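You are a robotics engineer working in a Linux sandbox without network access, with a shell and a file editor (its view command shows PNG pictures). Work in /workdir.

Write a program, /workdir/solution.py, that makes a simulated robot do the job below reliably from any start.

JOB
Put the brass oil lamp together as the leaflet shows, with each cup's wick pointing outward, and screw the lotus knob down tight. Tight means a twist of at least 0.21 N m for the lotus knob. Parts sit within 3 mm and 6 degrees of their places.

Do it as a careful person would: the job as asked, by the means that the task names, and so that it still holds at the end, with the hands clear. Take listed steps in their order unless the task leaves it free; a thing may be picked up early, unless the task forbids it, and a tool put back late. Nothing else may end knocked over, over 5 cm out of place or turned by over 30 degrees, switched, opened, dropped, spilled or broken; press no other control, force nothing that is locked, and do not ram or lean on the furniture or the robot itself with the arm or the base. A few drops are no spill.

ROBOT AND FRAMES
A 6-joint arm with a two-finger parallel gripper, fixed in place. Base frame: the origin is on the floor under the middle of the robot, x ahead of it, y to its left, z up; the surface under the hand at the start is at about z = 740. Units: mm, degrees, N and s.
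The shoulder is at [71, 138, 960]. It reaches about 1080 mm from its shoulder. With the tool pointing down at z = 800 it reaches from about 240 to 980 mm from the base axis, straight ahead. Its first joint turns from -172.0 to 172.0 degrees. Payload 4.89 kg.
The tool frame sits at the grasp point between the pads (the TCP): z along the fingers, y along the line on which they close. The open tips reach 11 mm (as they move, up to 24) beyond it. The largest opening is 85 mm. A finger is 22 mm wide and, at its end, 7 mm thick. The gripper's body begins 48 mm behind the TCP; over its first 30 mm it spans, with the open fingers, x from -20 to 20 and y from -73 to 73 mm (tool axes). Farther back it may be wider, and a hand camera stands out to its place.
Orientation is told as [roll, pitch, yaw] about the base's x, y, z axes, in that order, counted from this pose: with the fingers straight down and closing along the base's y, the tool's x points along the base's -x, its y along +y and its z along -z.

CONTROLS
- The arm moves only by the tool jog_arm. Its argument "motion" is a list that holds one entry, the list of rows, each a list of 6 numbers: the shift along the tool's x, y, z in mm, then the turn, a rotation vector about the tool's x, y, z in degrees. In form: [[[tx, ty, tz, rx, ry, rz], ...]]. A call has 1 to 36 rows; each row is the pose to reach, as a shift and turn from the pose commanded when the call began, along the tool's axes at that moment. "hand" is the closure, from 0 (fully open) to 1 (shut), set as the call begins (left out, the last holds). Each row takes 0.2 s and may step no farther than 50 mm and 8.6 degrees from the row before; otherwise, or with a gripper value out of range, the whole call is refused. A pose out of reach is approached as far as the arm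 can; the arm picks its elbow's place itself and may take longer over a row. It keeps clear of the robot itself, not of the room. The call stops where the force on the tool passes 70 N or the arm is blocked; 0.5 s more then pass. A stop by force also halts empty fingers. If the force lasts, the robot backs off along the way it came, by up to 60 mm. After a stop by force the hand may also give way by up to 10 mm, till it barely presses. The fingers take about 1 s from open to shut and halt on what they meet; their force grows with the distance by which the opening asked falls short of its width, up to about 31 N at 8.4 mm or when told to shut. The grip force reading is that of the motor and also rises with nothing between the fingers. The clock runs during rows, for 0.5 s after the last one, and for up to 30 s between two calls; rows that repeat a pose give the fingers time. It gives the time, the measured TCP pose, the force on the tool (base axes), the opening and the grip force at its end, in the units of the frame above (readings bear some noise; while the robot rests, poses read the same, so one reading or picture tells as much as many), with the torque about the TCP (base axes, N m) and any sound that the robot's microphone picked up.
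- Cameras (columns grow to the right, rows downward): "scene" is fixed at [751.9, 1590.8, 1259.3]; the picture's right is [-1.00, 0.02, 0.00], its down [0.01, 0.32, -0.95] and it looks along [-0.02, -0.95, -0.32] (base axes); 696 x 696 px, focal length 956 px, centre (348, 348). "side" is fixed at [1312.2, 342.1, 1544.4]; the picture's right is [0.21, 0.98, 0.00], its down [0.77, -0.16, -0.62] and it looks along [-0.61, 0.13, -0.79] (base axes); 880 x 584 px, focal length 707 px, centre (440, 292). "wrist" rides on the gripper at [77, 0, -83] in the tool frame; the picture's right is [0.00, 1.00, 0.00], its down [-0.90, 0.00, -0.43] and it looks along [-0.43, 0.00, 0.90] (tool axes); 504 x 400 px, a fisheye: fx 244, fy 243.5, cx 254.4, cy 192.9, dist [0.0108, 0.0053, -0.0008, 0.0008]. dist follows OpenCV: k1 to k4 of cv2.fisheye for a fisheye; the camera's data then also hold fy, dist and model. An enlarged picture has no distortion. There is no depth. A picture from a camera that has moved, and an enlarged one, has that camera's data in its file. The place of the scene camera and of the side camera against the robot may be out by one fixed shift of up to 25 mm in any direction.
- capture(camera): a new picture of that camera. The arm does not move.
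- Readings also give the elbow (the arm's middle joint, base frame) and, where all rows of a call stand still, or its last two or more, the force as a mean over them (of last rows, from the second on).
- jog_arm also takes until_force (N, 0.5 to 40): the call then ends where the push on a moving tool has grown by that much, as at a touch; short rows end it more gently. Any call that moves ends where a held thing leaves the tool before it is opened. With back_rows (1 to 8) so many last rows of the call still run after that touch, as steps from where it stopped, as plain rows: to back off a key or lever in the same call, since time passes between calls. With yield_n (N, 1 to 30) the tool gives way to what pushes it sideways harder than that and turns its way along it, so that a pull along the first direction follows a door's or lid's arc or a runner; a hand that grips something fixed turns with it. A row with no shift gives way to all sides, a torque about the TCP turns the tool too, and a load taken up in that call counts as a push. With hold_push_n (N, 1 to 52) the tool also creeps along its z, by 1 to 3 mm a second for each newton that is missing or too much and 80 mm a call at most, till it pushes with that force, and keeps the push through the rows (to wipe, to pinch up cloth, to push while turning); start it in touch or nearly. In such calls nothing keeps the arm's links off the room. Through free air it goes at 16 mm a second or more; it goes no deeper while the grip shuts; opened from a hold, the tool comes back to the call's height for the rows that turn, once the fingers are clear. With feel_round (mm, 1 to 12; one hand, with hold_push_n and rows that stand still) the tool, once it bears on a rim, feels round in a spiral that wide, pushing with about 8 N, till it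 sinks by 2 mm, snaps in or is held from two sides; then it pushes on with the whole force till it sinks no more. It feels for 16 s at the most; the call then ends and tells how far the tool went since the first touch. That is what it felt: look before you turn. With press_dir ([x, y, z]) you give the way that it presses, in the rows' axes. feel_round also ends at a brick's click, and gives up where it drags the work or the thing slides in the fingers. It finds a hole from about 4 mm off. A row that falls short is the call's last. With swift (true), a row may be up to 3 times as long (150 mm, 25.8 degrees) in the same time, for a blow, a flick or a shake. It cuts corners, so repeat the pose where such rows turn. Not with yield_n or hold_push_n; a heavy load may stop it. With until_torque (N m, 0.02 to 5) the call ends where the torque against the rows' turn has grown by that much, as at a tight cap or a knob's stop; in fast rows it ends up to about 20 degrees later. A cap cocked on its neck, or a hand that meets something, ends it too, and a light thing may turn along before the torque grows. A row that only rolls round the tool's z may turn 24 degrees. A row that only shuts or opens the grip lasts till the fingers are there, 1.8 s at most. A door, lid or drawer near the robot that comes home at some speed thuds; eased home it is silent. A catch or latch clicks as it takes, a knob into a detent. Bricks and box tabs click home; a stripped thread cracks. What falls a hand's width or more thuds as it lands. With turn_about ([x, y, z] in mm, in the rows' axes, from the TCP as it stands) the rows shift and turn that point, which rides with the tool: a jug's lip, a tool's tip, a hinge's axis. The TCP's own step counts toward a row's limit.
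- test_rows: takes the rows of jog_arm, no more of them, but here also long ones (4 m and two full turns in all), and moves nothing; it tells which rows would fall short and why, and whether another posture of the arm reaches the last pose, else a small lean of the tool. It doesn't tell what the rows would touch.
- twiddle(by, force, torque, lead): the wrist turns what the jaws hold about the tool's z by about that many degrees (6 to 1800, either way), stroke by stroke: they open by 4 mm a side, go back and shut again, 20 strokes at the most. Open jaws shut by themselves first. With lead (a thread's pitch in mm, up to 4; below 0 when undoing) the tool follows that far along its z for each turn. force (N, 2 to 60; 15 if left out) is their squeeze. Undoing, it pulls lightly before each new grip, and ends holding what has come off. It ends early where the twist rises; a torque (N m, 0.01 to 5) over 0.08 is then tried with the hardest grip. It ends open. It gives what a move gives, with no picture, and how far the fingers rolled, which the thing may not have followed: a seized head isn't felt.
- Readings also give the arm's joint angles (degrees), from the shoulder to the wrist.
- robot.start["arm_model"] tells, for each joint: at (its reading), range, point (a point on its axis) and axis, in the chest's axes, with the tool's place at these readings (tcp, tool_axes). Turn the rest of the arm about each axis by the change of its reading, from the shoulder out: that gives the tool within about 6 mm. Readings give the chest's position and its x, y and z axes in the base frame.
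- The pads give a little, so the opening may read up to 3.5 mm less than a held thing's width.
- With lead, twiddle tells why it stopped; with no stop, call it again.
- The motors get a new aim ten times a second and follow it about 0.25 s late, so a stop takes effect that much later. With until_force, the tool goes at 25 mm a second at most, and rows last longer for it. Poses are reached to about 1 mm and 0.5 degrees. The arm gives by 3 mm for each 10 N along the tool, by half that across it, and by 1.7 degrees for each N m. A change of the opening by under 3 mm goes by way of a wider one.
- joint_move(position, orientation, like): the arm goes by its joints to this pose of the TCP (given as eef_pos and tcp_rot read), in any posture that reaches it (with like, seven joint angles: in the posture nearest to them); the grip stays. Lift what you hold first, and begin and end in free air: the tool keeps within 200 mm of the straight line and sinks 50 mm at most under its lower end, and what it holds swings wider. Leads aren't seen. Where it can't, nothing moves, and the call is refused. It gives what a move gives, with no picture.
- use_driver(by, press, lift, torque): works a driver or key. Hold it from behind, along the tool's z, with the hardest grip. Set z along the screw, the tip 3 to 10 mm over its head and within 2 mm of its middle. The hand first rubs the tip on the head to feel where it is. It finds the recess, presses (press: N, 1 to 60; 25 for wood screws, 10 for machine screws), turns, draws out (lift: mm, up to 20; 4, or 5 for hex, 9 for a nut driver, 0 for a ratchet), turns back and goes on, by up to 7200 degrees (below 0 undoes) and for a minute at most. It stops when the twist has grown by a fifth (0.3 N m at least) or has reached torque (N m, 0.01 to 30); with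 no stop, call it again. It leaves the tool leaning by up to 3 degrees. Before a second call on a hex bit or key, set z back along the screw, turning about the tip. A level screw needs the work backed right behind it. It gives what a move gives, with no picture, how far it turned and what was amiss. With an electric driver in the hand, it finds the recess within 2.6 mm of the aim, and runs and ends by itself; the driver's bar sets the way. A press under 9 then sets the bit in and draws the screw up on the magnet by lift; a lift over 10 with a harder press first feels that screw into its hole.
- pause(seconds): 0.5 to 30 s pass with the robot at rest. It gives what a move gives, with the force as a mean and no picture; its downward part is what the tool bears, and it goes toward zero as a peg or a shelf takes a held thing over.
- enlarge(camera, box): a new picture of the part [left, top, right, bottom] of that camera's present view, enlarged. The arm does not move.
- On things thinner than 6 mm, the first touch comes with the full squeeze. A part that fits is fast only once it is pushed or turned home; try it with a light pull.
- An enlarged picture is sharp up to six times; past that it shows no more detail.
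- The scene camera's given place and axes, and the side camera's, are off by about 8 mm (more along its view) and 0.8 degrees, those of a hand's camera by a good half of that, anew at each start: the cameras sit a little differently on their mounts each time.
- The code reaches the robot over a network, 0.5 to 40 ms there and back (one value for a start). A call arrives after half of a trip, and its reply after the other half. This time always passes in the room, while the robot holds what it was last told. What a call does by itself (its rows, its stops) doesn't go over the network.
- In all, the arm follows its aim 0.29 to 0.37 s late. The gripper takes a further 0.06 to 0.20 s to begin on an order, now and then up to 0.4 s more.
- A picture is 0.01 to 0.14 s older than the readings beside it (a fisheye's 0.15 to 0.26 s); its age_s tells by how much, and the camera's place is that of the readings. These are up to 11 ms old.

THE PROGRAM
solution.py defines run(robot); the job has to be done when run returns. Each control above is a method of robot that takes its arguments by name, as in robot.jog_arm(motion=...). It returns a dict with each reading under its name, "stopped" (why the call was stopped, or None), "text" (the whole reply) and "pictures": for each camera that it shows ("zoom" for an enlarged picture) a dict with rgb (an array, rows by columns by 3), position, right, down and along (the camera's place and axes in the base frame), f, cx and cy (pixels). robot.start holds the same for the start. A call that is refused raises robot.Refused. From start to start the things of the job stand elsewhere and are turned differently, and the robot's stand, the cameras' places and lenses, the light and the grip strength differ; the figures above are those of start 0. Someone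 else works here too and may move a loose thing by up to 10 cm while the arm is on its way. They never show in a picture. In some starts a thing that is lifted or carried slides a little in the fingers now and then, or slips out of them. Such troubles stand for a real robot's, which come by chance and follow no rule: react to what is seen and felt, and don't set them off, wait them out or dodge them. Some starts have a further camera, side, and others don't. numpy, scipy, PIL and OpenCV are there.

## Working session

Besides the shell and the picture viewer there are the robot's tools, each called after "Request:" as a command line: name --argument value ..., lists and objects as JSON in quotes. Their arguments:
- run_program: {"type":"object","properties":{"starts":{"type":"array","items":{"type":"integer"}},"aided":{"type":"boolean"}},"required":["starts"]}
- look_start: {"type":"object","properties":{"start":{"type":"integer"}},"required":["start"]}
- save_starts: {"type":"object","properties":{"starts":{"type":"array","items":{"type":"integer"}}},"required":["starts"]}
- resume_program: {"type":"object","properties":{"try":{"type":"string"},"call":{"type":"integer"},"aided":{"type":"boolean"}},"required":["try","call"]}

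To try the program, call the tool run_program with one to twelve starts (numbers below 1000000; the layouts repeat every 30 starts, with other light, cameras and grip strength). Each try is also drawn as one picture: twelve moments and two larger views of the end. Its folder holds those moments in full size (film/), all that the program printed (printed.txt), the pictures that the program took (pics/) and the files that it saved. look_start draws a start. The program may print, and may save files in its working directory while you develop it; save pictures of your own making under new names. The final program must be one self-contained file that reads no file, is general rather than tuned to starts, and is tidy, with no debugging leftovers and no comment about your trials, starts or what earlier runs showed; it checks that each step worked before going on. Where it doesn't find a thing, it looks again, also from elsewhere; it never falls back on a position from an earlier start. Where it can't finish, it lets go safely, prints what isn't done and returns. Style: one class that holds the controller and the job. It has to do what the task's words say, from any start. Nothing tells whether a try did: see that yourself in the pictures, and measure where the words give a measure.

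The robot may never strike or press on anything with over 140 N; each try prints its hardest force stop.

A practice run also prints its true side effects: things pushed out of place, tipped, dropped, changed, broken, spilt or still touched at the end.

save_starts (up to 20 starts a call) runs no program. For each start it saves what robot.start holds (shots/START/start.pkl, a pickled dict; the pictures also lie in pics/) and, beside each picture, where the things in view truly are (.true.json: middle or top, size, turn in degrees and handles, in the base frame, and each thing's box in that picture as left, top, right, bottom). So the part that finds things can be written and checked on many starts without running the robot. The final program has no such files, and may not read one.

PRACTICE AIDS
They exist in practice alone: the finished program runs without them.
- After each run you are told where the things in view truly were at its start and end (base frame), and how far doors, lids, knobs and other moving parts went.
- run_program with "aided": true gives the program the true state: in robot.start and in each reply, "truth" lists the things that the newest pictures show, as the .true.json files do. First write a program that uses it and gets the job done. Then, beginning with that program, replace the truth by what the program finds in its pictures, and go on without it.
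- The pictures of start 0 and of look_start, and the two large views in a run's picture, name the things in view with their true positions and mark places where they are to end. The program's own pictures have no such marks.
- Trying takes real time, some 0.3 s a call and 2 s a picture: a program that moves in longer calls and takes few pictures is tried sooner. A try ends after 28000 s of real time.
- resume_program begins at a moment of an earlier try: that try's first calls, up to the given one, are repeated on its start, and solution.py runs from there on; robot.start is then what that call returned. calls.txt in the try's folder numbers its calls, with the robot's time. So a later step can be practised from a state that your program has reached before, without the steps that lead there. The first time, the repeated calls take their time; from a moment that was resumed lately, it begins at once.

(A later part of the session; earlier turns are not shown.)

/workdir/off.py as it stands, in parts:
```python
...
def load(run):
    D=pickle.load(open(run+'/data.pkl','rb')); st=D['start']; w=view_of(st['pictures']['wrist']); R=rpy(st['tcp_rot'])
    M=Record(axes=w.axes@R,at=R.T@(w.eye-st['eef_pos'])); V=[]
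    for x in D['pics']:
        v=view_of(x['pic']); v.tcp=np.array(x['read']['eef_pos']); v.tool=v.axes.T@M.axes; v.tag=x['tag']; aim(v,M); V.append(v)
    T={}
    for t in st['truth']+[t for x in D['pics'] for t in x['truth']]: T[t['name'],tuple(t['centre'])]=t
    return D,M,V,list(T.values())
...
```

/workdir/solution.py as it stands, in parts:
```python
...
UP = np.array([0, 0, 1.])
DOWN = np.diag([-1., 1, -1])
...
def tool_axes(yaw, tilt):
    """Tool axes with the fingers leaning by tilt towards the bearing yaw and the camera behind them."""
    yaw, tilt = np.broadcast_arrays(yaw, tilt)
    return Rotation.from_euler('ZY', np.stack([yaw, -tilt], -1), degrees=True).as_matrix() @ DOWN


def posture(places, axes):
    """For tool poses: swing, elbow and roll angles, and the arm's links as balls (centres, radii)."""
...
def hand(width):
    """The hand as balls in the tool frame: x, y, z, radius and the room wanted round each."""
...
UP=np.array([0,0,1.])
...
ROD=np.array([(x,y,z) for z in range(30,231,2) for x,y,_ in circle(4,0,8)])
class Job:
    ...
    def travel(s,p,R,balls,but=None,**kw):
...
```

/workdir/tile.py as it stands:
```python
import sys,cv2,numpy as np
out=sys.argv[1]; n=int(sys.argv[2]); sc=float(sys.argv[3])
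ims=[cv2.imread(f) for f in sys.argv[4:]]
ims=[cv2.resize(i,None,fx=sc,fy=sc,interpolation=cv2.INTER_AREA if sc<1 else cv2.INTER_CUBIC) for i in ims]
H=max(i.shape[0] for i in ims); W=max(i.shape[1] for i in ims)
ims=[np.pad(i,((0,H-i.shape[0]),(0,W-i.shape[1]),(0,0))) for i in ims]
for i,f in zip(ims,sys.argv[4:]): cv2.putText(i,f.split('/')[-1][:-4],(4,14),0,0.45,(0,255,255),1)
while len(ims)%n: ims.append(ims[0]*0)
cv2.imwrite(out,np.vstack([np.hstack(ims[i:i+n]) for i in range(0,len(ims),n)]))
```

Request:
run_program --starts '[6,16]' --aided true

```text
start 6: the program ran to its end; ended at 315 s after 172 calls; force stops 0; side effects: none; picture: runs/008_start6/film.png
truly, at the start (base frame, mm): lamp foot middle [619.0, -171.0, 855.0], turned -27.0 degrees; bell collar middle [851.0, -270.0, 752.0], turned -164.0 degrees; long stem middle [820.0, -393.0, 765.0], turned -148.0 degrees; wide ring middle [710.0, -305.0, 749.0], turned 155.0 degrees; five-armed carrier middle [551.0, -426.0, 751.0], turned 111.0 degrees; short stem middle [755.0, -190.0, 758.0], turned -74.0 degrees; top bowl middle [528.0, 25.0, 753.0], turned 90.0 degrees; small bead middle [601.0, 90.0, 747.0], turned 132.0 degrees; oil cup middle [687.0, -25.0, 754.0], turned -2.0 degrees; oil cup middle [756.0, -5.0, 754.0], turned -83.0 degrees; oil cup middle [843.0, -135.0, 754.0], turned 65.0 degrees; oil cup middle [761.0, 78.0, 754.0], turned -6.0 degrees; oil cup middle [756.0, -376.0, 754.0], turned -86.0 degrees; lotus knob middle [845.0, 67.0, 766.0], turned 154.0 degrees; wooden piston middle [630.0, 180.0, 776.0], turned -90.0 degrees; press barrel middle [715.0, 180.0, 768.0], turned -90.0 degrees
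truly, at the end (base frame, mm): lamp foot middle [621.0, -173.0, 855.0], turned -28.0 degrees; bell collar middle [851.0, -270.0, 752.0], turned -164.0 degrees; long stem middle [820.0, -393.0, 765.0], turned -148.0 degrees; wide ring middle [710.0, -305.0, 749.0], turned 155.0 degrees; five-armed carrier middle [551.0, -426.0, 751.0], turned 111.0 degrees; short stem middle [755.0, -190.0, 758.0], turned -74.0 degrees; top bowl middle [528.0, 25.0, 753.0], turned 90.0 degrees; small bead middle [601.0, 90.0, 747.0], turned 132.0 degrees; oil cup middle [687.0, -25.0, 754.0], turned -2.0 degrees; oil cup middle [756.0, -5.0, 754.0], turned -83.0 degrees; oil cup middle [843.0, -135.0, 754.0], turned 65.0 degrees; oil cup middle [761.0, 78.0, 754.0], turned -6.0 degrees; oil cup middle [756.0, -376.0, 754.0], turned -86.0 degrees; lotus knob middle [845.0, 67.0, 766.0], turned 154.0 degrees; brass die middle [805.0, 190.0, 748.0], turned -90.0 degrees; press barrel middle [715.0, 180.0, 768.0], turned -90.0 degrees
foot [ 619.41 -171.51  740.63] [ 84.41   0.3  -81.29] 0.081
13 parts 3696 clutter
  path tries 1 2.0 0.9
  path tries 29 1.19 0.9
foot [ 619.31 -171.51  740.92] [ 80.52   1.05 -82.37] 0.117
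  path tries 11 1.69 0.9
  path tries 11 1.62 0.9
  path tries 3 0.92 0.9
  path tries 25 0.6 0.54
  path tries 33 1.43 0.9
  path tries 3 1.09 0.9
  path tries 1 1.35 0.9
  path tries 8 0.98 0.9

start 16: the program ran to its end; ended at 278 s after 148 calls; force stops 0; side effects: none; picture: runs/008_start16/film.png
truly, at the start (base frame, mm): lamp foot middle [269.0, 805.0, 855.0], turned 91.0 degrees; bell collar middle [385.0, 729.0, 752.0], turned 138.0 degrees; long stem middle [486.0, 831.0, 765.0], turned -135.0 degrees; wide ring middle [219.0, 697.0, 749.0], turned 146.0 degrees; five-armed carrier middle [507.0, 654.0, 751.0], turned -179.0 degrees; short stem middle [549.0, 910.0, 758.0], turned -124.0 degrees; top bowl middle [345.0, 626.0, 753.0], turned 113.0 degrees; small bead middle [390.0, 799.0, 747.0], turned -72.0 degrees; oil cup middle [221.0, 599.0, 754.0], turned -97.0 degrees; oil cup middle [59.0, 775.0, 754.0], turned 65.0 degrees; oil cup middle [129.0, 734.0, 754.0], turned 101.0 degrees; oil cup middle [380.0, 891.0, 754.0], turned -163.0 degrees; oil cup middle [126.0, 628.0, 754.0], turned -180.0 degrees; lotus knob middle [53.0, 611.0, 766.0], turned -30.0 degrees; star die middle [-70.0, 595.0, 748.0], turned 0.0 degrees; wooden piston middle [-80.0, 680.0, 776.0], turned 0.0 degrees
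truly, at the end (base frame, mm): lamp foot middle [269.0, 805.0, 855.0], turned 91.0 degrees; bell collar middle [437.0, 737.0, 752.0], turned 143.0 degrees; long stem middle [486.0, 831.0, 765.0], turned -135.0 degrees; wide ring middle [219.0, 697.0, 749.0], turned 146.0 degrees; five-armed carrier middle [507.0, 654.0, 751.0], turned -179.0 degrees; short stem middle [549.0, 910.0, 758.0], turned -124.0 degrees; top bowl middle [345.0, 626.0, 753.0], turned 113.0 degrees; small bead middle [390.0, 799.0, 747.0], turned -72.0 degrees; oil cup middle [221.0, 599.0, 754.0], turned -97.0 degrees; oil cup middle [59.0, 775.0, 754.0], turned 65.0 degrees; oil cup middle [129.0, 734.0, 754.0], turned 101.0 degrees; oil cup middle [380.0, 891.0, 754.0], turned -163.0 degrees; oil cup middle [126.0, 628.0, 754.0], turned -180.0 degrees; lotus knob middle [53.0, 611.0, 766.0], turned -30.0 degrees; star die middle [-70.0, 595.0, 748.0], turned 0.0 degrees; wooden piston middle [-80.0, 680.0, 776.0], turned 0.0 degrees
foot [269.2  805.26 741.81] [ 76.9    6.61 -84.04] 0.095
13 parts 2395 clutter
  path tries 1 2.0 0.9
foot [268.65 805.31 739.81] [ 74.89   4.09 -82.41] 0.147
  path tries 1 0.63 0.61
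  path tries 23 1.74 0.9
  path tries 29 1.08 0.9
  path tries 29 1.11 0.9
  path tries 1 2.0 0.9
  path tries 13 1.35 0.9
  path tries 33 0.93 0.9
  path tries 1 2.0 0.9
  path tries 21 1.15 0.9
  path tries 1 2.0 0.9
```

View /workdir/runs/008_start6/film.png

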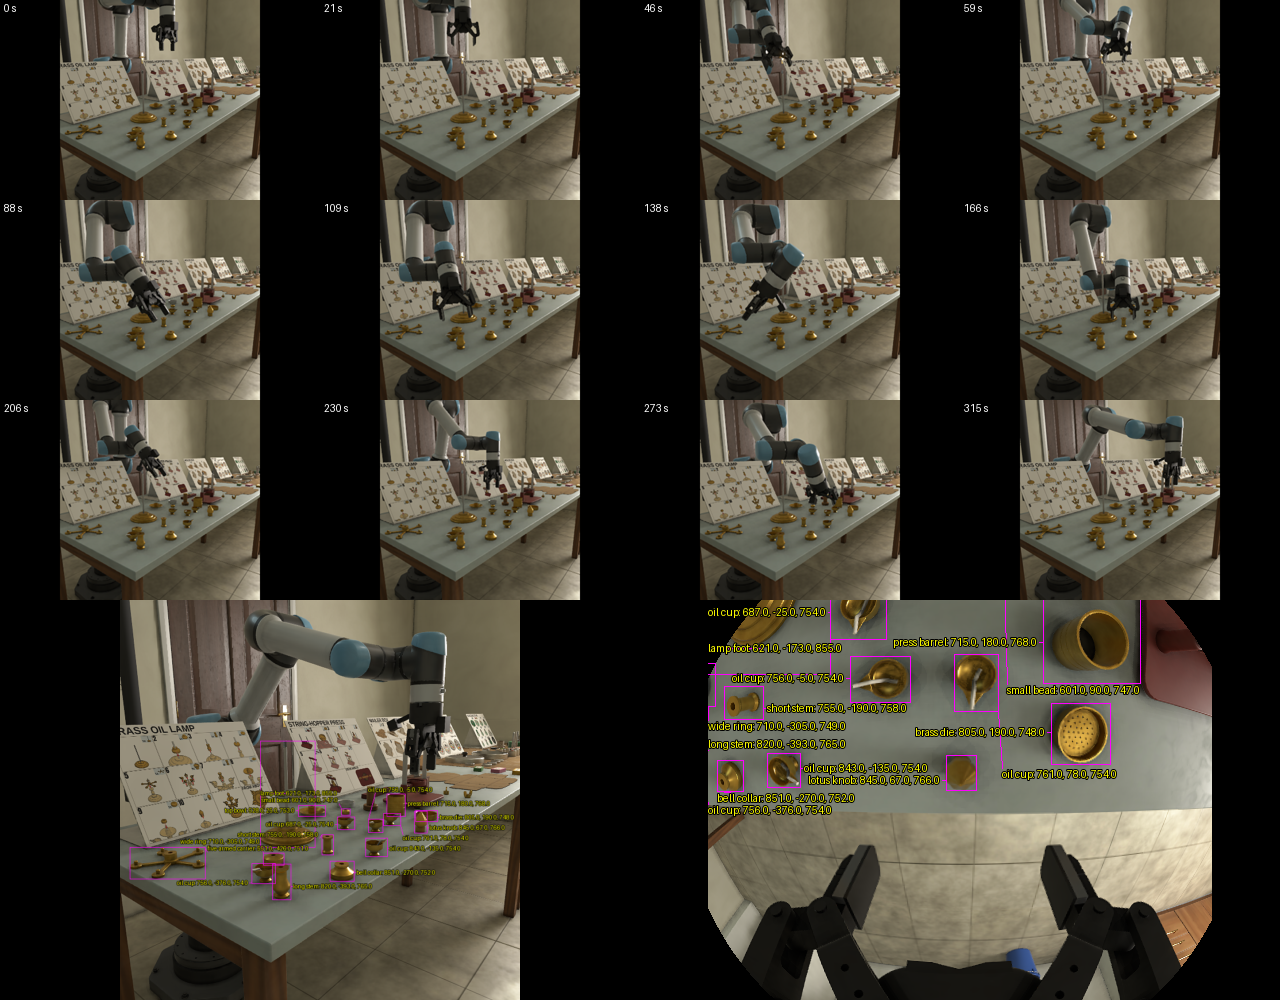

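```bash
cd /workdir; python3 tile.py v/a.png 8 0.5 $(ls runs/008_start6/pics/*zoom.png | tail -n +7); head -c 2500 runs/008_start6/calls.txt
```

```text
1 1.2 s jog_arm
2 6.9 s jog_arm
3 6.9 s capture
4 7.0 s enlarge
5 8.5 s jog_arm
6 8.5 s capture
7 11.8 s jog_arm
8 11.8 s capture
9 11.8 s enlarge
10 13.3 s jog_arm
11 13.4 s capture
12 16.5 s jog_arm
13 16.5 s capture
14 16.5 s enlarge
15 18.0 s jog_arm
16 18.0 s capture
17 21.1 s jog_arm
18 21.1 s capture
19 21.2 s enlarge
20 22.7 s jog_arm
21 22.7 s capture
22 26.0 s jog_arm
23 26.0 s capture
24 26.0 s enlarge
25 27.5 s jog_arm
26 27.5 s capture
27 30.6 s jog_arm
28 30.6 s capture
29 30.7 s enlarge
30 32.2 s jog_arm
31 32.2 s capture
32 39.2 s jog_arm
33 39.2 s capture
34 39.2 s enlarge
35 39.3 s enlarge
36 45.9 s jog_arm
37 47.6 s jog_arm
38 47.6 s capture
39 47.6 s enlarge
40 47.7 s enlarge
41 52.1 s jog_arm
42 52.1 s capture
43 52.2 s enlarge
44 52.2 s enlarge
45 59.1 s jog_arm
46 63.0 s jog_arm
47 63.0 s capture
48 63.0 s enlarge
49 63.1 s enlarge
50 75.6 s jog_arm
51 78.5 s jog_arm
52 78.5 s capture
53 78.5 s enlarge
54 78.5 s enlarge
55 82.1 s jog_arm
56 82.1 s capture
57 82.2 s enlarge
58 82.2 s enlarge
59 87.9 s jog_arm
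60 89.4 s jog_arm
61 89.4 s enlarge
62 90.7 s jog_arm
63 93.3 s jog_arm
64 95.0 s jog_arm
65 95.0 s enlarge
66 96.3 s jog_arm
67 101.2 s jog_arm
68 102.7 s jog_arm
69 102.7 s enlarge
70 104.1 s jog_arm
71 109.3 s jog_arm
72 111.0 s jog_arm
73 111.0 s enlarge
74 112.3 s jog_arm
75 119.8 s jog_arm
76 121.3 s jog_arm
77 121.3 s enlarge
78 122.4 s jog_arm
79 129.2 s jog_arm
80 130.7 s jog_arm
81 130.7 s enlarge
82 131.8 s jog_arm
83 138.3 s jog_arm
84 139.8 s jog_arm
85 139.8 s enlarge
86 141.1 s jog_arm
87 147.9 s jog_arm
88 149.6 s jog_arm
89 149.6 s enlarge
90 150.9 s jog_arm
91 156.8 s jog_arm
92 158.3 s jog_arm
93 158.3 s enlarge
94 159.4 s jog_arm
95 163.9 s jog_arm
96 165.6 s jog_arm
97 165.6 s enlarge
98 166.7 s jog_arm
99 174.4 s jog_arm
100 176.1 s jog_arm
101 176.1 s enlarge
102 177.2 s jog_arm
103 180.2 s jog_arm
104 181.6 s jog_arm
105 181.6 s enlarge
106 182.8 s jog_arm
107 189.3 s jog_arm
108 191.0 s jog_arm
109 191.0 s enlarge
110 192.1 s jog_arm
111 206.0 s jog_arm
112 209.9 s jog_arm
113 211.6 s jog_arm
114 211.6 s enlarge
115 212.7 s jog_arm
116 215.9 s jog_arm
117 217.6 s jog_arm
118 217.6 s enlarge
119 218.7 s jog_arm
120 225.3 s jog_arm
121 226.8 s jog_arm
122 226.8 s enlarge
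123 228.1 s jog_arm
124 230.4 s jog_arm
125 232.1 s jog_arm
126 232.1 s enlarge
127 233.4 s jog_arm
128 240.2 s jog_arm
129 241.5 s jog_arm
130 243.2 s jog_arm
131 243.2 s enlarge
132 244.5 s jog_arm
133 249.1 s jog_arm
134 250.6 s jog_arm
```

View /workdir/v/a.png

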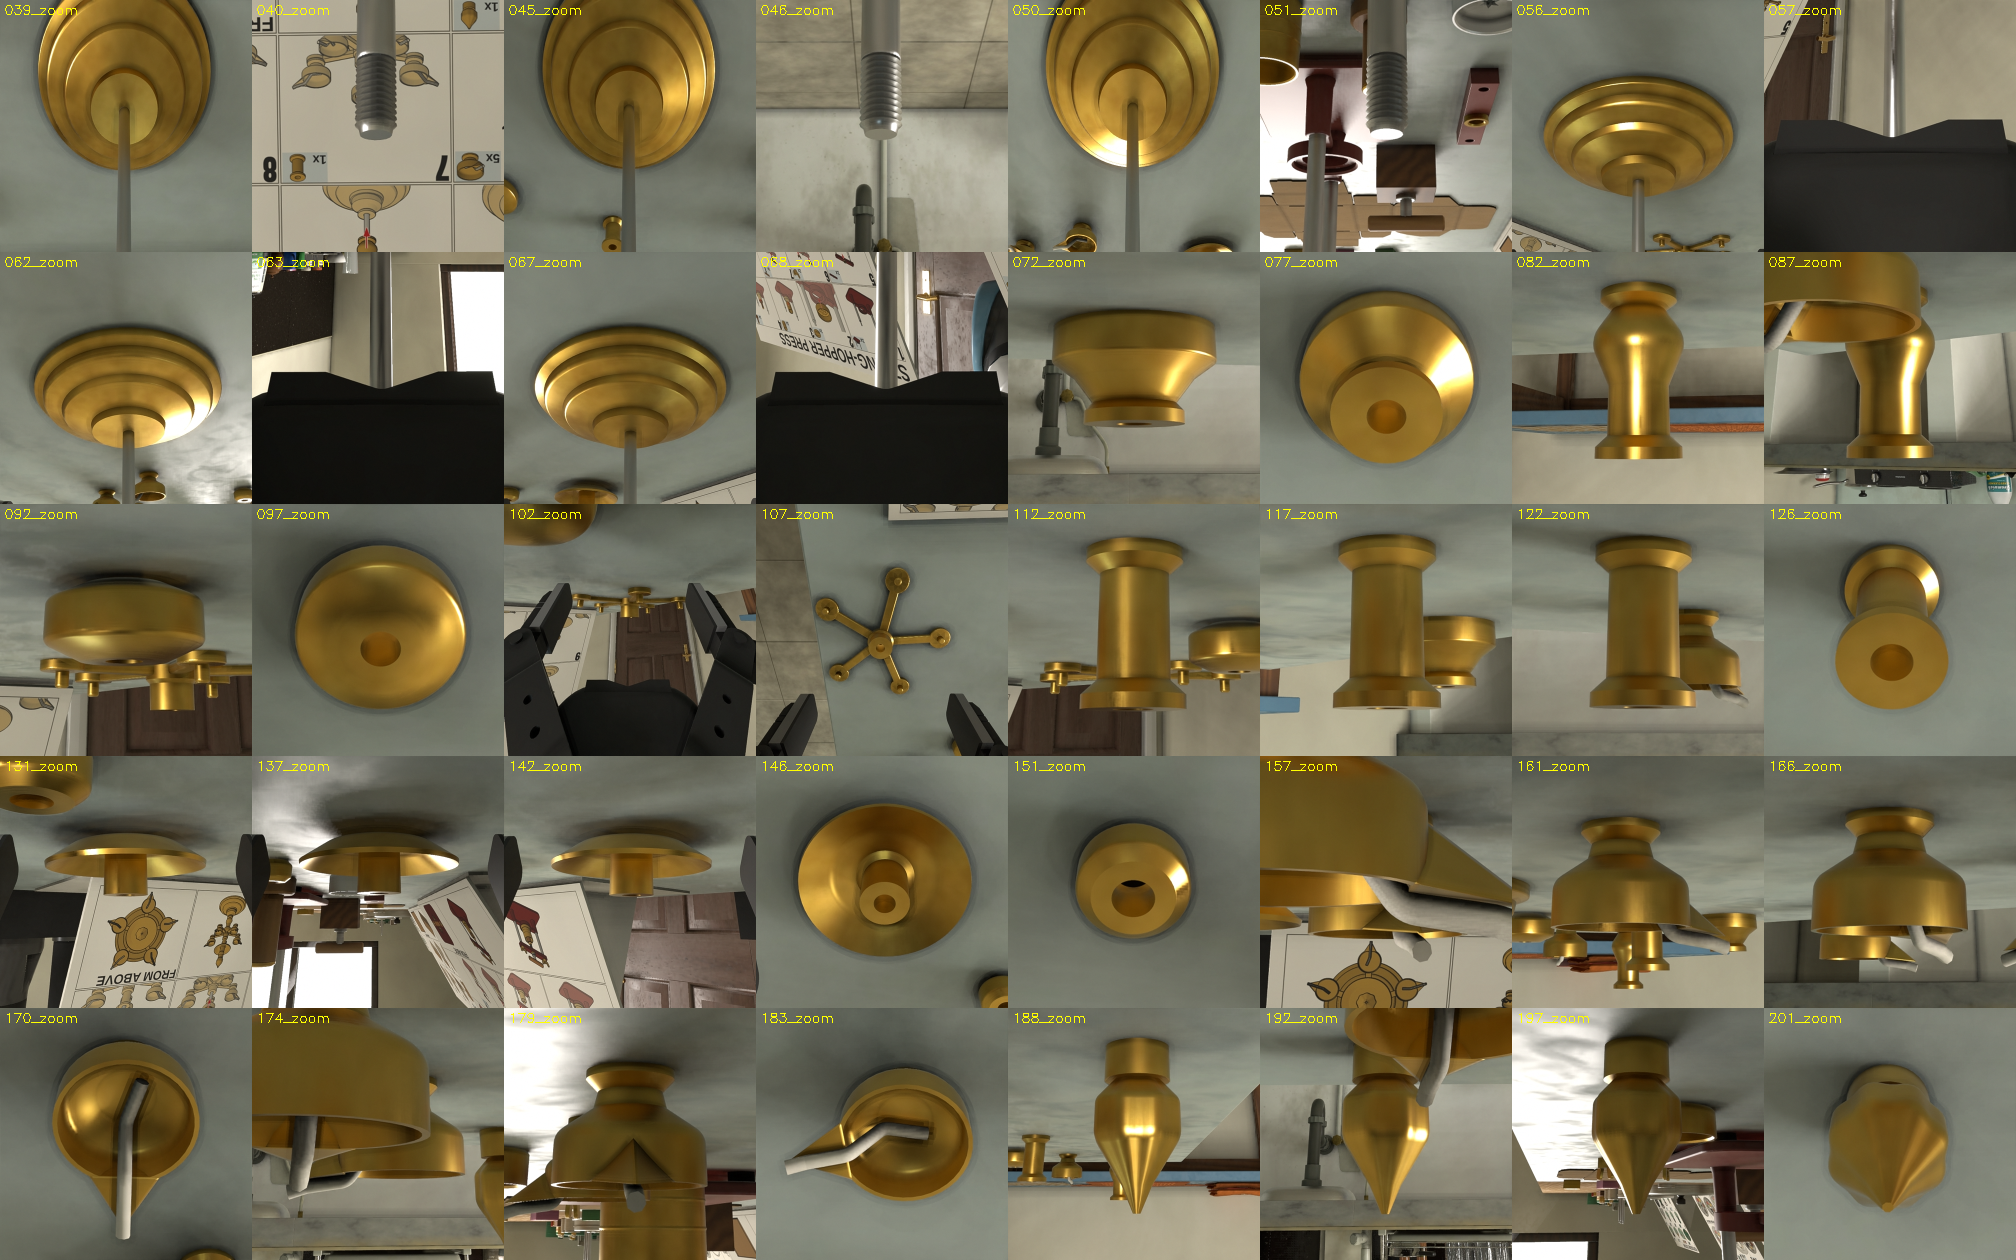

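```bash
cd /workdir && cat > t2.py <<'EOF'
import pickle,numpy as np
for s in (6,16):
    D=pickle.load(open(f'runs/008_start{s}/data.pkl','rb')); last={}
    for x in D['pics']:
        for t in x['truth']:
            if t['name'] in('lamp foot','bell collar'):
                if last.get(t['name'],(t['centre'],))[0]!=t['centre']: print(s,t['name'],last[t['name']],t['centre'],x['tag'],x['read']['clock'],x['read']['eef_pos'],x['read']['tcp_rot'])
                last[t['name']]=t['centre'],x['tag'],x['read']['clock']
print(x['read']['text'])
D=pickle.load(open(f'runs/008_start6/data.pkl','rb'))
for x in D['pics'][18:]: print(x['tag'],x['read']['clock'],x['read']['eef_pos'],x['read']['tcp_rot'],x['read']['wrist_force'],[t['centre'] for t in x['truth'] if t['name']=='lamp foot'])
EOF
python3 t2.py
```

```text
6 lamp foot ([619.0, -171.0, 855.0], ('lotus knob', 12), 297.6) [621.0, -173.0, 855.0] ('lotus knob', 12) 306.2 [853.6, 22.9, 775.1] [-0.2, -37.8, 100.2]
16 bell collar ([385.0, 729.0, 752.0], 'tip', 70.3) [437.0, 737.0, 752.0] ('bell collar', 0) 80.7 [339.0, 727.8, 760.0] [0.3, -38.2, -0.1]
clock: 276.4
eef_pos: [53.9, 609.2, 837.0]
tcp_rot: [-0.1, 0.0, -0.1]
wrist_force: [-0.5, -0.4, 0.0]
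mean force: [0.28, 0.17, -0.33]
wrist_torque: [0.01, 0.02, 0.01]
gripper_width: 85.4
grasp_force: 0.2
joint angles: [77.9, 27.8, 0.0, 103.1, 130.8, 90.0, 78.0]
elbow: [94.1, 194.3, 1335.0]
joints allow a turn about the tool's z of: [90.0, -250.0]
chest position: [-0.0, 0.1, 959.9]
chest axes: [[1.0, 0.0, 0.0], [0.0, 1.0, 0.0], [0.0, 0.0, 1.0]]
hardest press of base, trunk or arm so far: 39 N
raw 39.2 [630.3, -170.9, 994.3] [-0.2, -36.1, 179.9] [-0.5, 0.4, 0.4] [[619.0, -171.0, 855.0]]
foot 39.2 [630.3, -170.9, 994.3] [-0.2, -36.1, 179.9] [-0.5, 0.4, 0.4] [[619.0, -171.0, 855.0]]
tip 39.2 [630.3, -170.9, 994.3] [-0.2, -36.1, 179.9] [-0.5, 0.4, 0.4] [[619.0, -171.0, 855.0]]
raw 47.6 [609.9, -171.7, 995.7] [0.0, -35.9, 0.0] [-0.3, -0.8, -0.5] [[619.0, -171.0, 855.0]]
foot 47.6 [609.9, -171.7, 995.7] [0.0, -35.9, 0.0] [-0.3, -0.8, -0.5] [[619.0, -171.0, 855.0]]
tip 47.6 [609.9, -171.7, 995.7] [0.0, -35.9, 0.0] [-0.3, -0.8, -0.5] [[619.0, -171.0, 855.0]]
raw 52.1 [618.7, -181.3, 995.7] [0.2, -36.3, 89.8] [0.1, 1.0, 0.2] [[619.0, -171.0, 855.0]]
foot 52.1 [618.7, -181.3, 995.7] [0.2, -36.3, 89.8] [0.1, 1.0, 0.2] [[619.0, -171.0, 855.0]]
tip 52.1 [618.7, -181.3, 995.7] [0.2, -36.3, 89.8] [0.1, 1.0, 0.2] [[619.0, -171.0, 855.0]]
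raw 63.0 [657.3, -105.4, 850.8] [-0.2, -36.1, -119.7] [-0.2, -0.1, -0.2] [[619.0, -171.0, 855.0]]
foot 63.0 [657.3, -105.4, 850.8] [-0.2, -36.1, -119.7] [-0.2, -0.1, -0.2] [[619.0, -171.0, 855.0]]
tip 63.0 [657.3, -105.4, 850.8] [-0.2, -36.1, -119.7] [-0.2, -0.1, -0.2] [[619.0, -171.0, 855.0]]
raw 78.5 [580.4, -234.8, 851.6] [0.6, -35.9, 59.6] [-0.1, -0.4, 0.0] [[619.0, -171.0, 855.0]]
foot 78.5 [580.4, -234.8, 851.6] [0.6, -35.9, 59.6] [-0.1, -0.4, 0.0] [[619.0, -171.0, 855.0]]
tip 78.5 [580.4, -234.8, 851.6] [0.6, -35.9, 59.6] [-0.1, -0.4, 0.0] [[619.0, -171.0, 855.0]]
raw 82.1 [666.9, -229.7, 849.0] [-0.2, -35.9, 130.1] [-0.5, -0.5, 0.3] [[619.0, -171.0, 855.0]]
foot 82.1 [666.9, -229.7, 849.0] [-0.2, -35.9, 130.1] [-0.5, -0.5, 0.3] [[619.0, -171.0, 855.0]]
tip 82.1 [666.9, -229.7, 849.0] [-0.2, -35.9, 130.1] [-0.5, -0.5, 0.3] [[619.0, -171.0, 855.0]]
('bell collar', 0) 89.4 [806.6, -277.5, 760.8] [0.0, -38.1, 10.0] [-0.6, -1.7, 0.0] [[619.0, -171.0, 855.0]]
('bell collar', 0) 95.0 [851.6, -269.4, 809.7] [0.2, 0.2, -0.2] [0.4, -0.6, 0.2] [[619.0, -171.0, 855.0]]
('long stem', 1) 102.7 [827.1, -349.5, 773.1] [0.1, -37.9, -100.3] [-0.7, -0.7, -0.4] [[619.0, -171.0, 855.0]]
('long stem', 1) 111.0 [780.7, -370.4, 772.5] [0.3, -38.0, -30.3] [-0.3, 0.4, -0.3] [[619.0, -171.0, 855.0]]
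('wide ring', 2) 121.3 [749.7, -281.5, 759.9] [-0.2, -38.1, -149.7] [-0.1, 0.7, 0.0] [[619.0, -171.0, 855.0]]
('wide ring', 2) 130.7 [711.7, -306.0, 804.4] [-0.1, 0.2, 0.0] [0.6, -0.5, 0.5] [[619.0, -171.0, 855.0]]
('five-armed carrier', 3) 139.8 [640.8, -373.2, 759.7] [-0.1, -37.9, -150.0] [-0.1, 0.0, 0.6] [[619.0, -171.0, 855.0]]
('five-armed carrier', 3) 149.6 [551.4, -426.2, 847.8] [0.0, -0.2, 0.1] [-0.1, 0.3, 0.1] [[619.0, -171.0, 855.0]]
('short stem', 4) 158.3 [785.6, -156.8, 767.5] [-0.1, -38.0, -130.0] [-0.6, 0.4, -0.9] [[619.0, -171.0, 855.0]]
('short stem', 4) 165.6 [726.6, -156.7, 767.0] [-0.1, -38.1, -50.2] [-0.3, -0.3, 0.4] [[619.0, -171.0, 855.0]]
('short stem', 4) 176.1 [711.6, -204.5, 767.1] [-0.2, -38.1, 20.0] [-0.3, 0.1, 0.0] [[619.0, -171.0, 855.0]]
('short stem', 4) 181.6 [754.2, -189.8, 822.5] [0.2, 0.0, 0.2] [0.2, 0.4, -0.5] [[619.0, -171.0, 855.0]]
('top bowl', 5) 191.0 [566.4, 47.0, 762.2] [0.2, -38.0, -150.0] [0.2, 0.1, -0.7] [[619.0, -171.0, 855.0]]
('top bowl', 5) 211.6 [527.6, -20.5, 763.1] [0.4, -38.0, 89.8] [-1.0, 0.8, 0.0] [[619.0, -171.0, 855.0]]
('top bowl', 5) 217.6 [562.2, -3.6, 763.0] [0.0, -37.9, 140.1] [-0.5, 0.1, 0.1] [[619.0, -171.0, 855.0]]
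('top bowl', 5) 226.8 [525.6, 26.3, 811.8] [-0.1, -0.2, 0.2] [-0.4, -0.4, -0.4] [[619.0, -171.0, 855.0]]
('small bead', 6) 232.1 [601.2, 88.5, 798.7] [-0.2, 0.0, -0.1] [-0.3, 0.6, 0.3] [[619.0, -171.0, 855.0]]
('oil cup', 7) 243.2 [723.0, -16.6, 761.1] [-0.3, -38.2, -169.6] [-0.4, 0.1, 0.0] [[619.0, -171.0, 855.0]]
('oil cup', 7) 250.6 [665.4, 15.2, 761.7] [0.1, -38.1, -69.9] [0.2, 0.0, 1.4] [[619.0, -171.0, 855.0]]
('oil cup', 7) 256.2 [641.2, -1.1, 761.8] [0.2, -38.0, -30.3] [0.6, 1.3, 0.1] [[619.0, -171.0, 855.0]]
('oil cup', 7) 262.0 [679.1, -24.6, 810.3] [0.0, 0.1, 0.1] [0.2, -0.8, -0.2] [[619.0, -171.0, 855.0]]
('oil cup', 8) 267.5 [711.4, -6.2, 762.5] [-0.1, -38.1, 9.9] [-0.1, 0.0, -0.2] [[619.0, -171.0, 855.0]]
('oil cup', 8) 274.8 [762.3, -43.8, 760.6] [-0.5, -37.9, 100.3] [-0.1, -0.6, 0.0] [[619.0, -171.0, 855.0]]
('oil cup', 8) 282.8 [756.5, 1.5, 810.7] [0.1, 0.0, -0.2] [-1.2, -0.9, 0.3] [[619.0, -171.0, 855.0]]
('lotus knob', 12) 290.4 [846.6, 112.1, 774.6] [0.0, -38.1, -90.1] [0.2, 0.6, 0.6] [[619.0, -171.0, 855.0]]
('lotus knob', 12) 297.6 [800.2, 67.2, 775.6] [0.3, -37.9, 0.0] [-0.5, -0.7, 0.4] [[619.0, -171.0, 855.0]]
('lotus knob', 12) 306.2 [853.6, 22.9, 775.1] [-0.2, -37.8, 100.2] [0.2, 0.1, 0.5] [[621.0, -173.0, 855.0]]
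('lotus knob', 12) 313.9 [845.4, 66.3, 839.1] [0.3, -0.1, -0.2] [-0.1, 0.2, -0.1] [[621.0, -173.0, 855.0]]
```

```bash
cd /workdir && cat > t2.py <<'EOF'
import pickle,numpy as np
from solution import *
for s in (6,16):
    D=pickle.load(open(f'runs/008_start{s}/data.pkl','rb')); last=None; prev=None
    for x in D['pics']:
        l=[l for l in x['read']['text'].split('\n') if 'hardest' in l]
        if l!=last: 
            print(s,l,x['tag'],x['read']['clock'])
            if prev:
              for r in (prev,x['read']):
                p=np.array(r['eef_pos']); R=Rotation.from_euler('xyz',r['tcp_rot'],degrees=True).as_matrix()@DOWN
                sw,b,ro,C,rad=posture(p[None],R[None]); print('  ',p,r['tcp_rot'],r['joint angles'],r['elbow'],sw,b,ro,C[0,19].round())
                tree=cKDTree(np.vstack([D['clutter'],ROD+D['F']])); d,i=tree.query(C[0]); g=d-rad; k=g.argmin(); print('   gap',g[k].round(1),k,tree.data[i[k]].round())
        last=l; prev=x['read']
print(D['start']['arm_model'])
EOF
python3 t2.py; cat fkchk.py
```

```text
6 [] a 6.9
16 [] a 10.9
16 ['hardest press of base, trunk or arm so far: 39 N'] ('five-armed carrier', 3) 122.1
   [401.3 654.4 759.8] [0.3, -37.8, -0.6] [62.3, 51.4, 0.0, 90.3, 161.6, 122.9, 56.9] [208.3, 296.4, 1223.2] [62.25447893] [90.28356855] [56.85751155] [ 209.  297. 1225.]
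   gap 27.8 27 [ 276.  373. 1001.]
   [606.6 618.1 763.1] [-0.4, -37.6, 160.3] [31.0, 73.2, 0.0, 29.3, 76.8, 61.6, -135.8] [403.3, 211.7, 1078.9] [30.93263592] [29.69889857] [-135.8508099] [ 405.  215. 1084.]
   gap 29.4 18 [ 332.  368. 1007.]
{'at': [80.29, 5.43, 0.0, 104.65, 110.08, 90.0, 80.29], 'range': [[-170.0, 170.0], [-95.0, 112.0], [0.0, 0.0], [2.0, 164.0], [-66.0, 273.0], [-170.0, 170.0], [-175.0, 175.0]], 'point': [[60.0, 0.0, 0.0], [-76.0, 23.3, 0.0], [-76.0, 23.3, 0.0], [59.9, 40.8, 423.1], [122.0, 403.7, 288.5], [-3.2, 425.1, 288.5], [13.6, 523.7, 188.5]], 'axis': [[0.0, 0.0, 1.0], [-0.9857, 0.1686, 0.0], [0.0, 0.0, 0.0], [-0.9857, 0.1686, 0.0], [0.9857, -0.1686, 0.0], [-0.1686, -0.9857, 0.0], [0.0, 0.0, -1.0]], 'slides': [False, False, False, False, False, False, False], 'tcp': [13.6, 523.7, 46.5], 'tool_axes': [[-1.0, 0.0, 0.0], [0.0, 1.0, 0.0], [0.0, 0.0, -1.0]]}
import pickle,sys,numpy as np
from base import *
D=pickle.load(open(sys.argv[1],'rb'))
M=D['start']['arm_model']
def fk(q):
    R=np.eye(3); t=np.zeros(3)
    for i in (0,1,3,4,5,6):
        ax=np.array(M['axis'][i]); ax=ax/np.linalg.norm(ax); p=np.array(M['point'][i])
        Q=Rot.from_rotvec(ax*(q[i]-M['at'][i]),degrees=True).as_matrix()
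        t=t+R@(p-Q@p); R=R@Q
    return R@M['tcp']+t+[0,0,960], R@np.array(M['tool_axes']).T
for l in D['log'][::2]:
    p,R=fk(l['joint angles'])
    print(np.round(p-l['eef_pos'],1),np.round(Rot.from_matrix(R@rpy(l['tcp_rot']).T).as_rotvec(degrees=True),2),l['chest position'],l["joints allow a turn about the tool's z of"])
for x in D['pics'][5:30:2]:
    c=x['pic']; R=rpy(x['read']['tcp_rot']); p=np.array(x['read']['eef_pos'])
    print(x['cam'],np.round(R.T@(c['position']-p),2),np.round(R.T@c['along'],4),np.round(R.T@c['right'],4),c['f'],c['cx'],c['cy'],x.get('box'))
print(x['own'].keys())
```

```bash
cd /workdir && cat > t3.py <<'EOF'
import pickle,numpy as np
from solution import *
for st,c0,c1 in ((16,None,122.1),(6,297.6,306.2)):
    D=pickle.load(open(f'runs/008_start{st}/data.pkl','rb'))
    i=[k for k,x in enumerate(D['pics']) if abs(x['read']['clock']-c1)<.05][0]
    a,b=D['pics'][i-1]['read'],D['pics'][i]['read']
    s=Job(Record(start=D['start'])); s.foot=D['F']; s.table=s.foot[2]; s.clutter=D['clutter']; s.parts=[Record(**p) for p in D['parts']]
    s.state=dict(a); s.state['eef_pos']=np.array(a['eef_pos'])+60*UP
    got=[]; s.follow=lambda P,R,**k: got.append((P,R))
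    R=tool_axes(round(b['tcp_rot'][2],-1),38)
    s.travel(np.array(b['eef_pos'])+60*UP,R,hand(85))
    P,R=got[0]; sw,bd,ro,C,rad=posture(P,R)
    tree=cKDTree(np.vstack([D['clutter'],ROD+D['F']]))
    H=hand(85); HC=P[:,None]+H[:,:3]@R.transpose(0,2,1)
    for k in range(len(P)):
        d,j=tree.query(C[k]); g=d-rad; m=g.argmin(); hg=tree.query(HC[k])[0]-H[:,3]
        print(P[k].round(),sw[k].round(1),bd[k].round(1),ro[k].round(1),'gap',g[m].round(),m,tree.data[j[m]].round(),'hand',hg.min().round(),hg.argmin())
EOF
python3 t3.py; grep -n "" runs/008_start16/calls.txt | sed -n 66,82p
```

```text
  path tries 29 1.2 0.9
[408. 662. 827.] 61.4 91.1 49.6 gap 47.0 28 [ 288.  370. 1007.] hand 107.0 71
[415. 669. 834.] 60.4 91.4 42.6 gap 45.0 28 [ 294.  370. 1007.] hand 107.0 71
[422. 676. 842.] 59.3 91.6 35.9 gap 43.0 28 [ 301.  369. 1007.] hand 109.0 71
[429. 684. 849.] 58.0 91.6 29.4 gap 40.0 29 [ 320.  369. 1007.] hand 111.0 70
[436. 691. 856.] 56.8 91.3 23.2 gap 38.0 29 [ 332.  368. 1007.] hand 113.0 68
[444. 698. 864.] 55.4 90.8 17.2 gap 37.0 29 [ 338.  368. 1007.] hand 115.0 68
[451. 705. 871.] 54.0 90.1 11.3 gap 37.0 29 [ 351.  368. 1007.] hand 118.0 68
[458. 712. 878.] 52.6 89.1 5.6 gap 38.0 33 [420. 386. 969.] hand 122.0 68
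[465. 719. 885.] 51.2 87.7 -0.1 gap 38.0 33 [433. 383. 974.] hand 127.0 68
[473. 726. 893.] 49.8 86.0 -5.8 gap 39.0 33 [451. 376. 985.] hand 133.0 68
[480. 733. 900.] 48.5 83.9 -11.5 gap 42.0 33 [470. 373. 991.] hand 140.0 68
[483. 733. 900.] 47.0 83.5 -17.5 gap 35.0 33 [482. 369. 996.] hand 146.0 59
[486. 732. 900.] 45.7 82.7 -23.7 gap 30.0 33 [ 495.  366. 1001.] hand 153.0 59
[489. 731. 900.] 44.4 81.6 -30.1 gap 26.0 33 [ 507.  362. 1007.] hand 155.0 96
[492. 731. 900.] 43.2 80.1 -36.8 gap 24.0 33 [ 520.  362. 1007.] hand 154.0 96
[495. 730. 900.] 42.2 78.2 -43.7 gap 26.0 33 [ 520.  362. 1007.] hand 154.0 96
[498. 729. 900.] 41.3 75.9 -50.9 gap 33.0 33 [ 520.  362. 1007.] hand 155.0 96
[500. 729. 900.] 40.5 73.2 -58.3 gap 43.0 33 [ 520.  362. 1007.] hand 157.0 96
[503. 728. 900.] 39.9 70.0 -66.0 gap 53.0 31 [ 520.  362. 1007.] hand 161.0 96
[506. 727. 900.] 39.4 66.3 -73.8 gap 63.0 30 [ 520.  362. 1007.] hand 167.0 96
[509. 726. 900.] 39.0 62.1 -81.6 gap 73.0 30 [ 520.  362. 1007.] hand 175.0 95
[512. 726. 900.] 38.8 57.1 -89.4 gap 82.0 29 [ 520.  362. 1007.] hand 185.0 95
[515. 725. 900.] 38.6 51.5 -97.1 gap 89.0 28 [ 520.  362. 1007.] hand 183.0 8
[518. 724. 900.] 38.6 44.9 -104.5 gap 93.0 28 [ 520.  362. 1007.] hand 181.0 8
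[521. 723. 900.] 38.7 37.1 -111.7 gap 92.0 10 [ 188.  374. 1007.] hand 180.0 8
[524. 723. 900.] 38.9 27.3 -118.5 gap 69.0 11 [ 213.  373. 1007.] hand 179.0 8
[526. 722. 900.] 39.2 11.3 -124.9 gap 24.0 18 [ 282.  370. 1007.] hand 178.0 8
[541. 705. 887.] 37.8 14.9 -126.8 gap 31.0 18 [ 288.  370. 1007.] hand 180.0 8
[555. 688. 874.] 36.4 17.7 -128.7 gap 36.0 18 [ 294.  370. 1007.] hand 165.0 67
[569. 671. 862.] 35.0 20.1 -130.6 gap 39.0 18 [ 307.  369. 1007.] hand 148.0 67
[582. 654. 849.] 33.6 22.1 -132.4 gap 42.0 18 [ 313.  369. 1007.] hand 133.0 67
[595. 636. 836.] 32.3 23.9 -134.1 gap 44.0 18 [ 320.  369. 1007.] hand 121.0 67
[607. 618. 823.] 30.9 25.6 -135.9 gap 46.0 18 [ 332.  368. 1007.] hand 109.0 50
  path tries 8 0.97 0.9
[799.  63. 857.] -7.2 104.8 -6.2 gap 74.0 33 [ 616. -169.  971.] hand 70.0 8
[797.  60. 878.] -7.8 104.9 -7.2 gap 77.0 33 [ 616. -169.  971.] hand 89.0 8
[795.  56. 899.] -8.3 104.9 -8.2 gap 84.0 33 [ 616. -169.  971.] hand 109.0 8
[816.  69. 899.] -6.8 100.9 -7.0 gap 80.0 33 [ 616. -169.  971.] hand 112.0 8
[818.  66. 896.] -8.4 100.7 -12.9 gap 68.0 33 [ 616. -169.  971.] hand 112.0 8
[820.  63. 892.] -10.0 100.2 -19.0 gap 57.0 33 [ 616. -169.  971.] hand 113.0 8
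[823.  61. 888.] -11.4 99.5 -25.2 gap 46.0 33 [ 616. -169.  971.] hand 107.0 50
[825.  58. 884.] -12.8 98.4 -31.5 gap 37.0 33 [ 616. -169.  971.] hand 101.0 50
[827.  56. 881.] -14.0 97.0 -38.1 gap 29.0 33 [ 616. -169.  971.] hand 95.0 50
[829.  53. 877.] -15.1 95.3 -45.0 gap 23.0 33 [ 616. -169.  971.] hand 89.0 50
[832.  50. 873.] -16.0 93.2 -52.1 gap 20.0 33 [ 615. -172.  971.] hand 84.0 50
[834.  48. 869.] -16.8 90.9 -59.4 gap 20.0 33 [ 615. -172.  971.] hand 78.0 50
[836.  45. 865.] -17.4 88.2 -66.9 gap 22.0 34 [ 619. -168.  971.] hand 72.0 50
[838.  42. 862.] -17.9 85.1 -74.4 gap 26.0 34 [ 623. -172.  971.] hand 67.0 50
[841.  40. 858.] -18.3 81.7 -82.1 gap 34.0 34 [ 623. -172.  971.] hand 63.0 50
[843.  37. 854.] -18.5 77.9 -89.6 gap 45.0 34 [ 623. -172.  971.] hand 60.0 50
[845.  34. 850.] -18.6 73.7 -97.0 gap 56.0 5 [ 291.  132. 1006.] hand 57.0 50
[847.  31. 846.] -18.5 69.1 -104.2 gap 52.0 5 [ 291.  132. 1006.] hand 56.0 50
[849.  29. 843.] -18.4 64.2 -111.1 gap 47.0 5 [ 291.  132. 1006.] hand 57.0 50
[851.  26. 839.] -18.2 58.9 -117.7 gap 41.0 6 [ 291.  132. 1006.] hand 58.0 50
[854.  23. 835.] -17.9 53.1 -123.9 gap 34.0 6 [ 291.  132. 1006.] hand 61.0 46
66:66 87.4 s jog_arm
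67:67 90.6 s jog_arm
68:68 92.0 s jog_arm
69:69 92.0 s enlarge
70:70 93.1 s jog_arm
71:71 99.5 s jog_arm
72:72 100.9 s jog_arm
73:73 101.0 s enlarge
74:74 102.2 s jog_arm
75:75 104.8 s jog_arm
76:76 106.2 s jog_arm
77:77 106.3 s enlarge
78:78 107.3 s jog_arm
79:79 120.7 s jog_arm
80:80 122.1 s jog_arm
81:81 122.2 s enlarge
82:82 123.2 s jog_arm
```

```bash
cd /workdir && cp exp.py exp_views.py && cat > t4.py <<'EOF'
import pickle,numpy as np
from solution import *
D=pickle.load(open('runs/008_start16/data.pkl','rb'))
L=D['clutter'][:3500]; print(L[[0,69,-1,-70]].round(1)); print([t for x in D['pics'][:18] for t in x['truth'] if t['name']=='leaflet'][:1],[t for t in D['start']['truth'] if t['name']=='leaflet'])
tree=cKDTree(L)
for P,yaw,tilt in (((330,640,900),90,38),((420,700,900),60,38),((640,680,900),150,30),((700,640,900),160,30),((660,660,900),50,0),((640,640,900),50,0)):
    for z in (900,860,830,800):
        p=np.array([*P[:2],z],float); sw,b,ro,C,rad=posture(p[None],tool_axes(yaw,tilt)[None]); d,i=tree.query(C[0]); g=d-rad; k=g.argmin()
        print(p,yaw,tilt,b.round(1),ro.round(),g[k].round(1),k,C[0,k].round(),L[i[k]].round())
EOF
python3 t4.py
```

```text
[[ 525.1  510.4  741.8]
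 [  93.2  525.8  741.8]
 [  87.9  377.1 1006.8]
 [ 519.8  361.6 1006.8]]
[{'name': 'leaflet', 'centre': [307.0, 421.0, 873.0], 'size': [420.0, 193.0, 265.0], 'yaw': 178.0, 'tilt': 0, 'foot_top_z': [740.0, 1005.0]}] []
[330. 640. 900.] 90 38 [110.8] [-36.] -5.9 35 [ 336.  367. 1041.] [ 338.  368. 1007.]
[330. 640. 860.] 90 38 [111.7] [-36.] -35.7 35 [ 336.  367. 1001.] [ 338.  371. 1001.]
[330. 640. 830.] 90 38 [112.] [-36.] -36.5 36 [315. 387. 971.] [314. 390. 969.]
[330. 640. 800.] 90 38 [112.] [-36.] -36.7 37 [293. 407. 941.] [296. 406. 942.]
[420. 700. 900.] 60 38 [95.6] [-7.] 16.3 33 [ 411.  417. 1030.] [ 407.  369. 1001.]
[420. 700. 860.] 60 38 [96.3] [-7.] -3.1 33 [411. 417. 990.] [408. 387. 969.]
[420. 700. 830.] 60 38 [96.4] [-7.] -17.9 33 [411. 417. 960.] [408. 399. 947.]
[420. 700. 800.] 60 38 [96.3] [-7.] -32.5 33 [411. 417. 930.] [409. 411. 926.]
[640. 680. 900.] 150 30 [0.] [-120.] -10.4 18 [ 324.  353. 1049.] [ 326.  369. 1007.]
[640. 680. 860.] 150 30 [0.] [-120.] -29.2 18 [ 327.  355. 1029.] [ 326.  369. 1007.]
[640. 680. 830.] 150 30 [0.] [-120.] -40.9 18 [ 329.  357. 1014.] [ 332.  368. 1007.]
[640. 680. 800.] 150 30 [0.] [-120.] -41.2 18 [330. 358. 998.] [ 332.  368. 1007.]
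[700. 640. 900.] 160 30 [0.] [-134.] -2.9 18 [ 344.  337. 1049.] [ 345.  368. 1007.]
[700. 640. 860.] 160 30 [0.] [-134.] -17.9 18 [ 347.  339. 1030.] [ 351.  368. 1007.]
[700. 640. 830.] 160 30 [0.] [-134.] -26.0 18 [ 349.  340. 1016.] [ 351.  368. 1007.]
[700. 640. 800.] 160 30 [0.] [-134.] -27.9 18 [ 350.  341. 1001.] [ 351.  368. 1007.]
[660. 660. 900.] 50 0 [21.5] [-11.] 61.9 11 [ 214.  303. 1094.] [ 219.  372. 1007.]
[660. 660. 860.] 50 0 [26.9] [-11.] 60.8 12 [ 236.  321. 1105.] [ 238.  372. 1007.]
[660. 660. 830.] 50 0 [29.7] [-11.] 53.3 26 [ 523.  385. 1095.] [ 520.  362. 1007.]
[660. 660. 800.] 50 0 [31.6] [-11.] 34.6 26 [ 524.  386. 1075.] [ 520.  362. 1007.]
[640. 640. 900.] 50 0 [37.] [-11.] 101.8 10 [ 178.  272. 1120.] [ 182.  374. 1007.]
[640. 640. 860.] 50 0 [40.5] [-11.] 87.0 27 [ 526.  385. 1129.] [ 520.  362. 1007.]
[640. 640. 830.] 50 0 [42.5] [-11.] 66.2 27 [ 528.  386. 1108.] [ 520.  362. 1007.]
[640. 640. 800.] 50 0 [44.] [-11.] 45.3 27 [ 530.  388. 1085.] [ 520.  362. 1007.]
```

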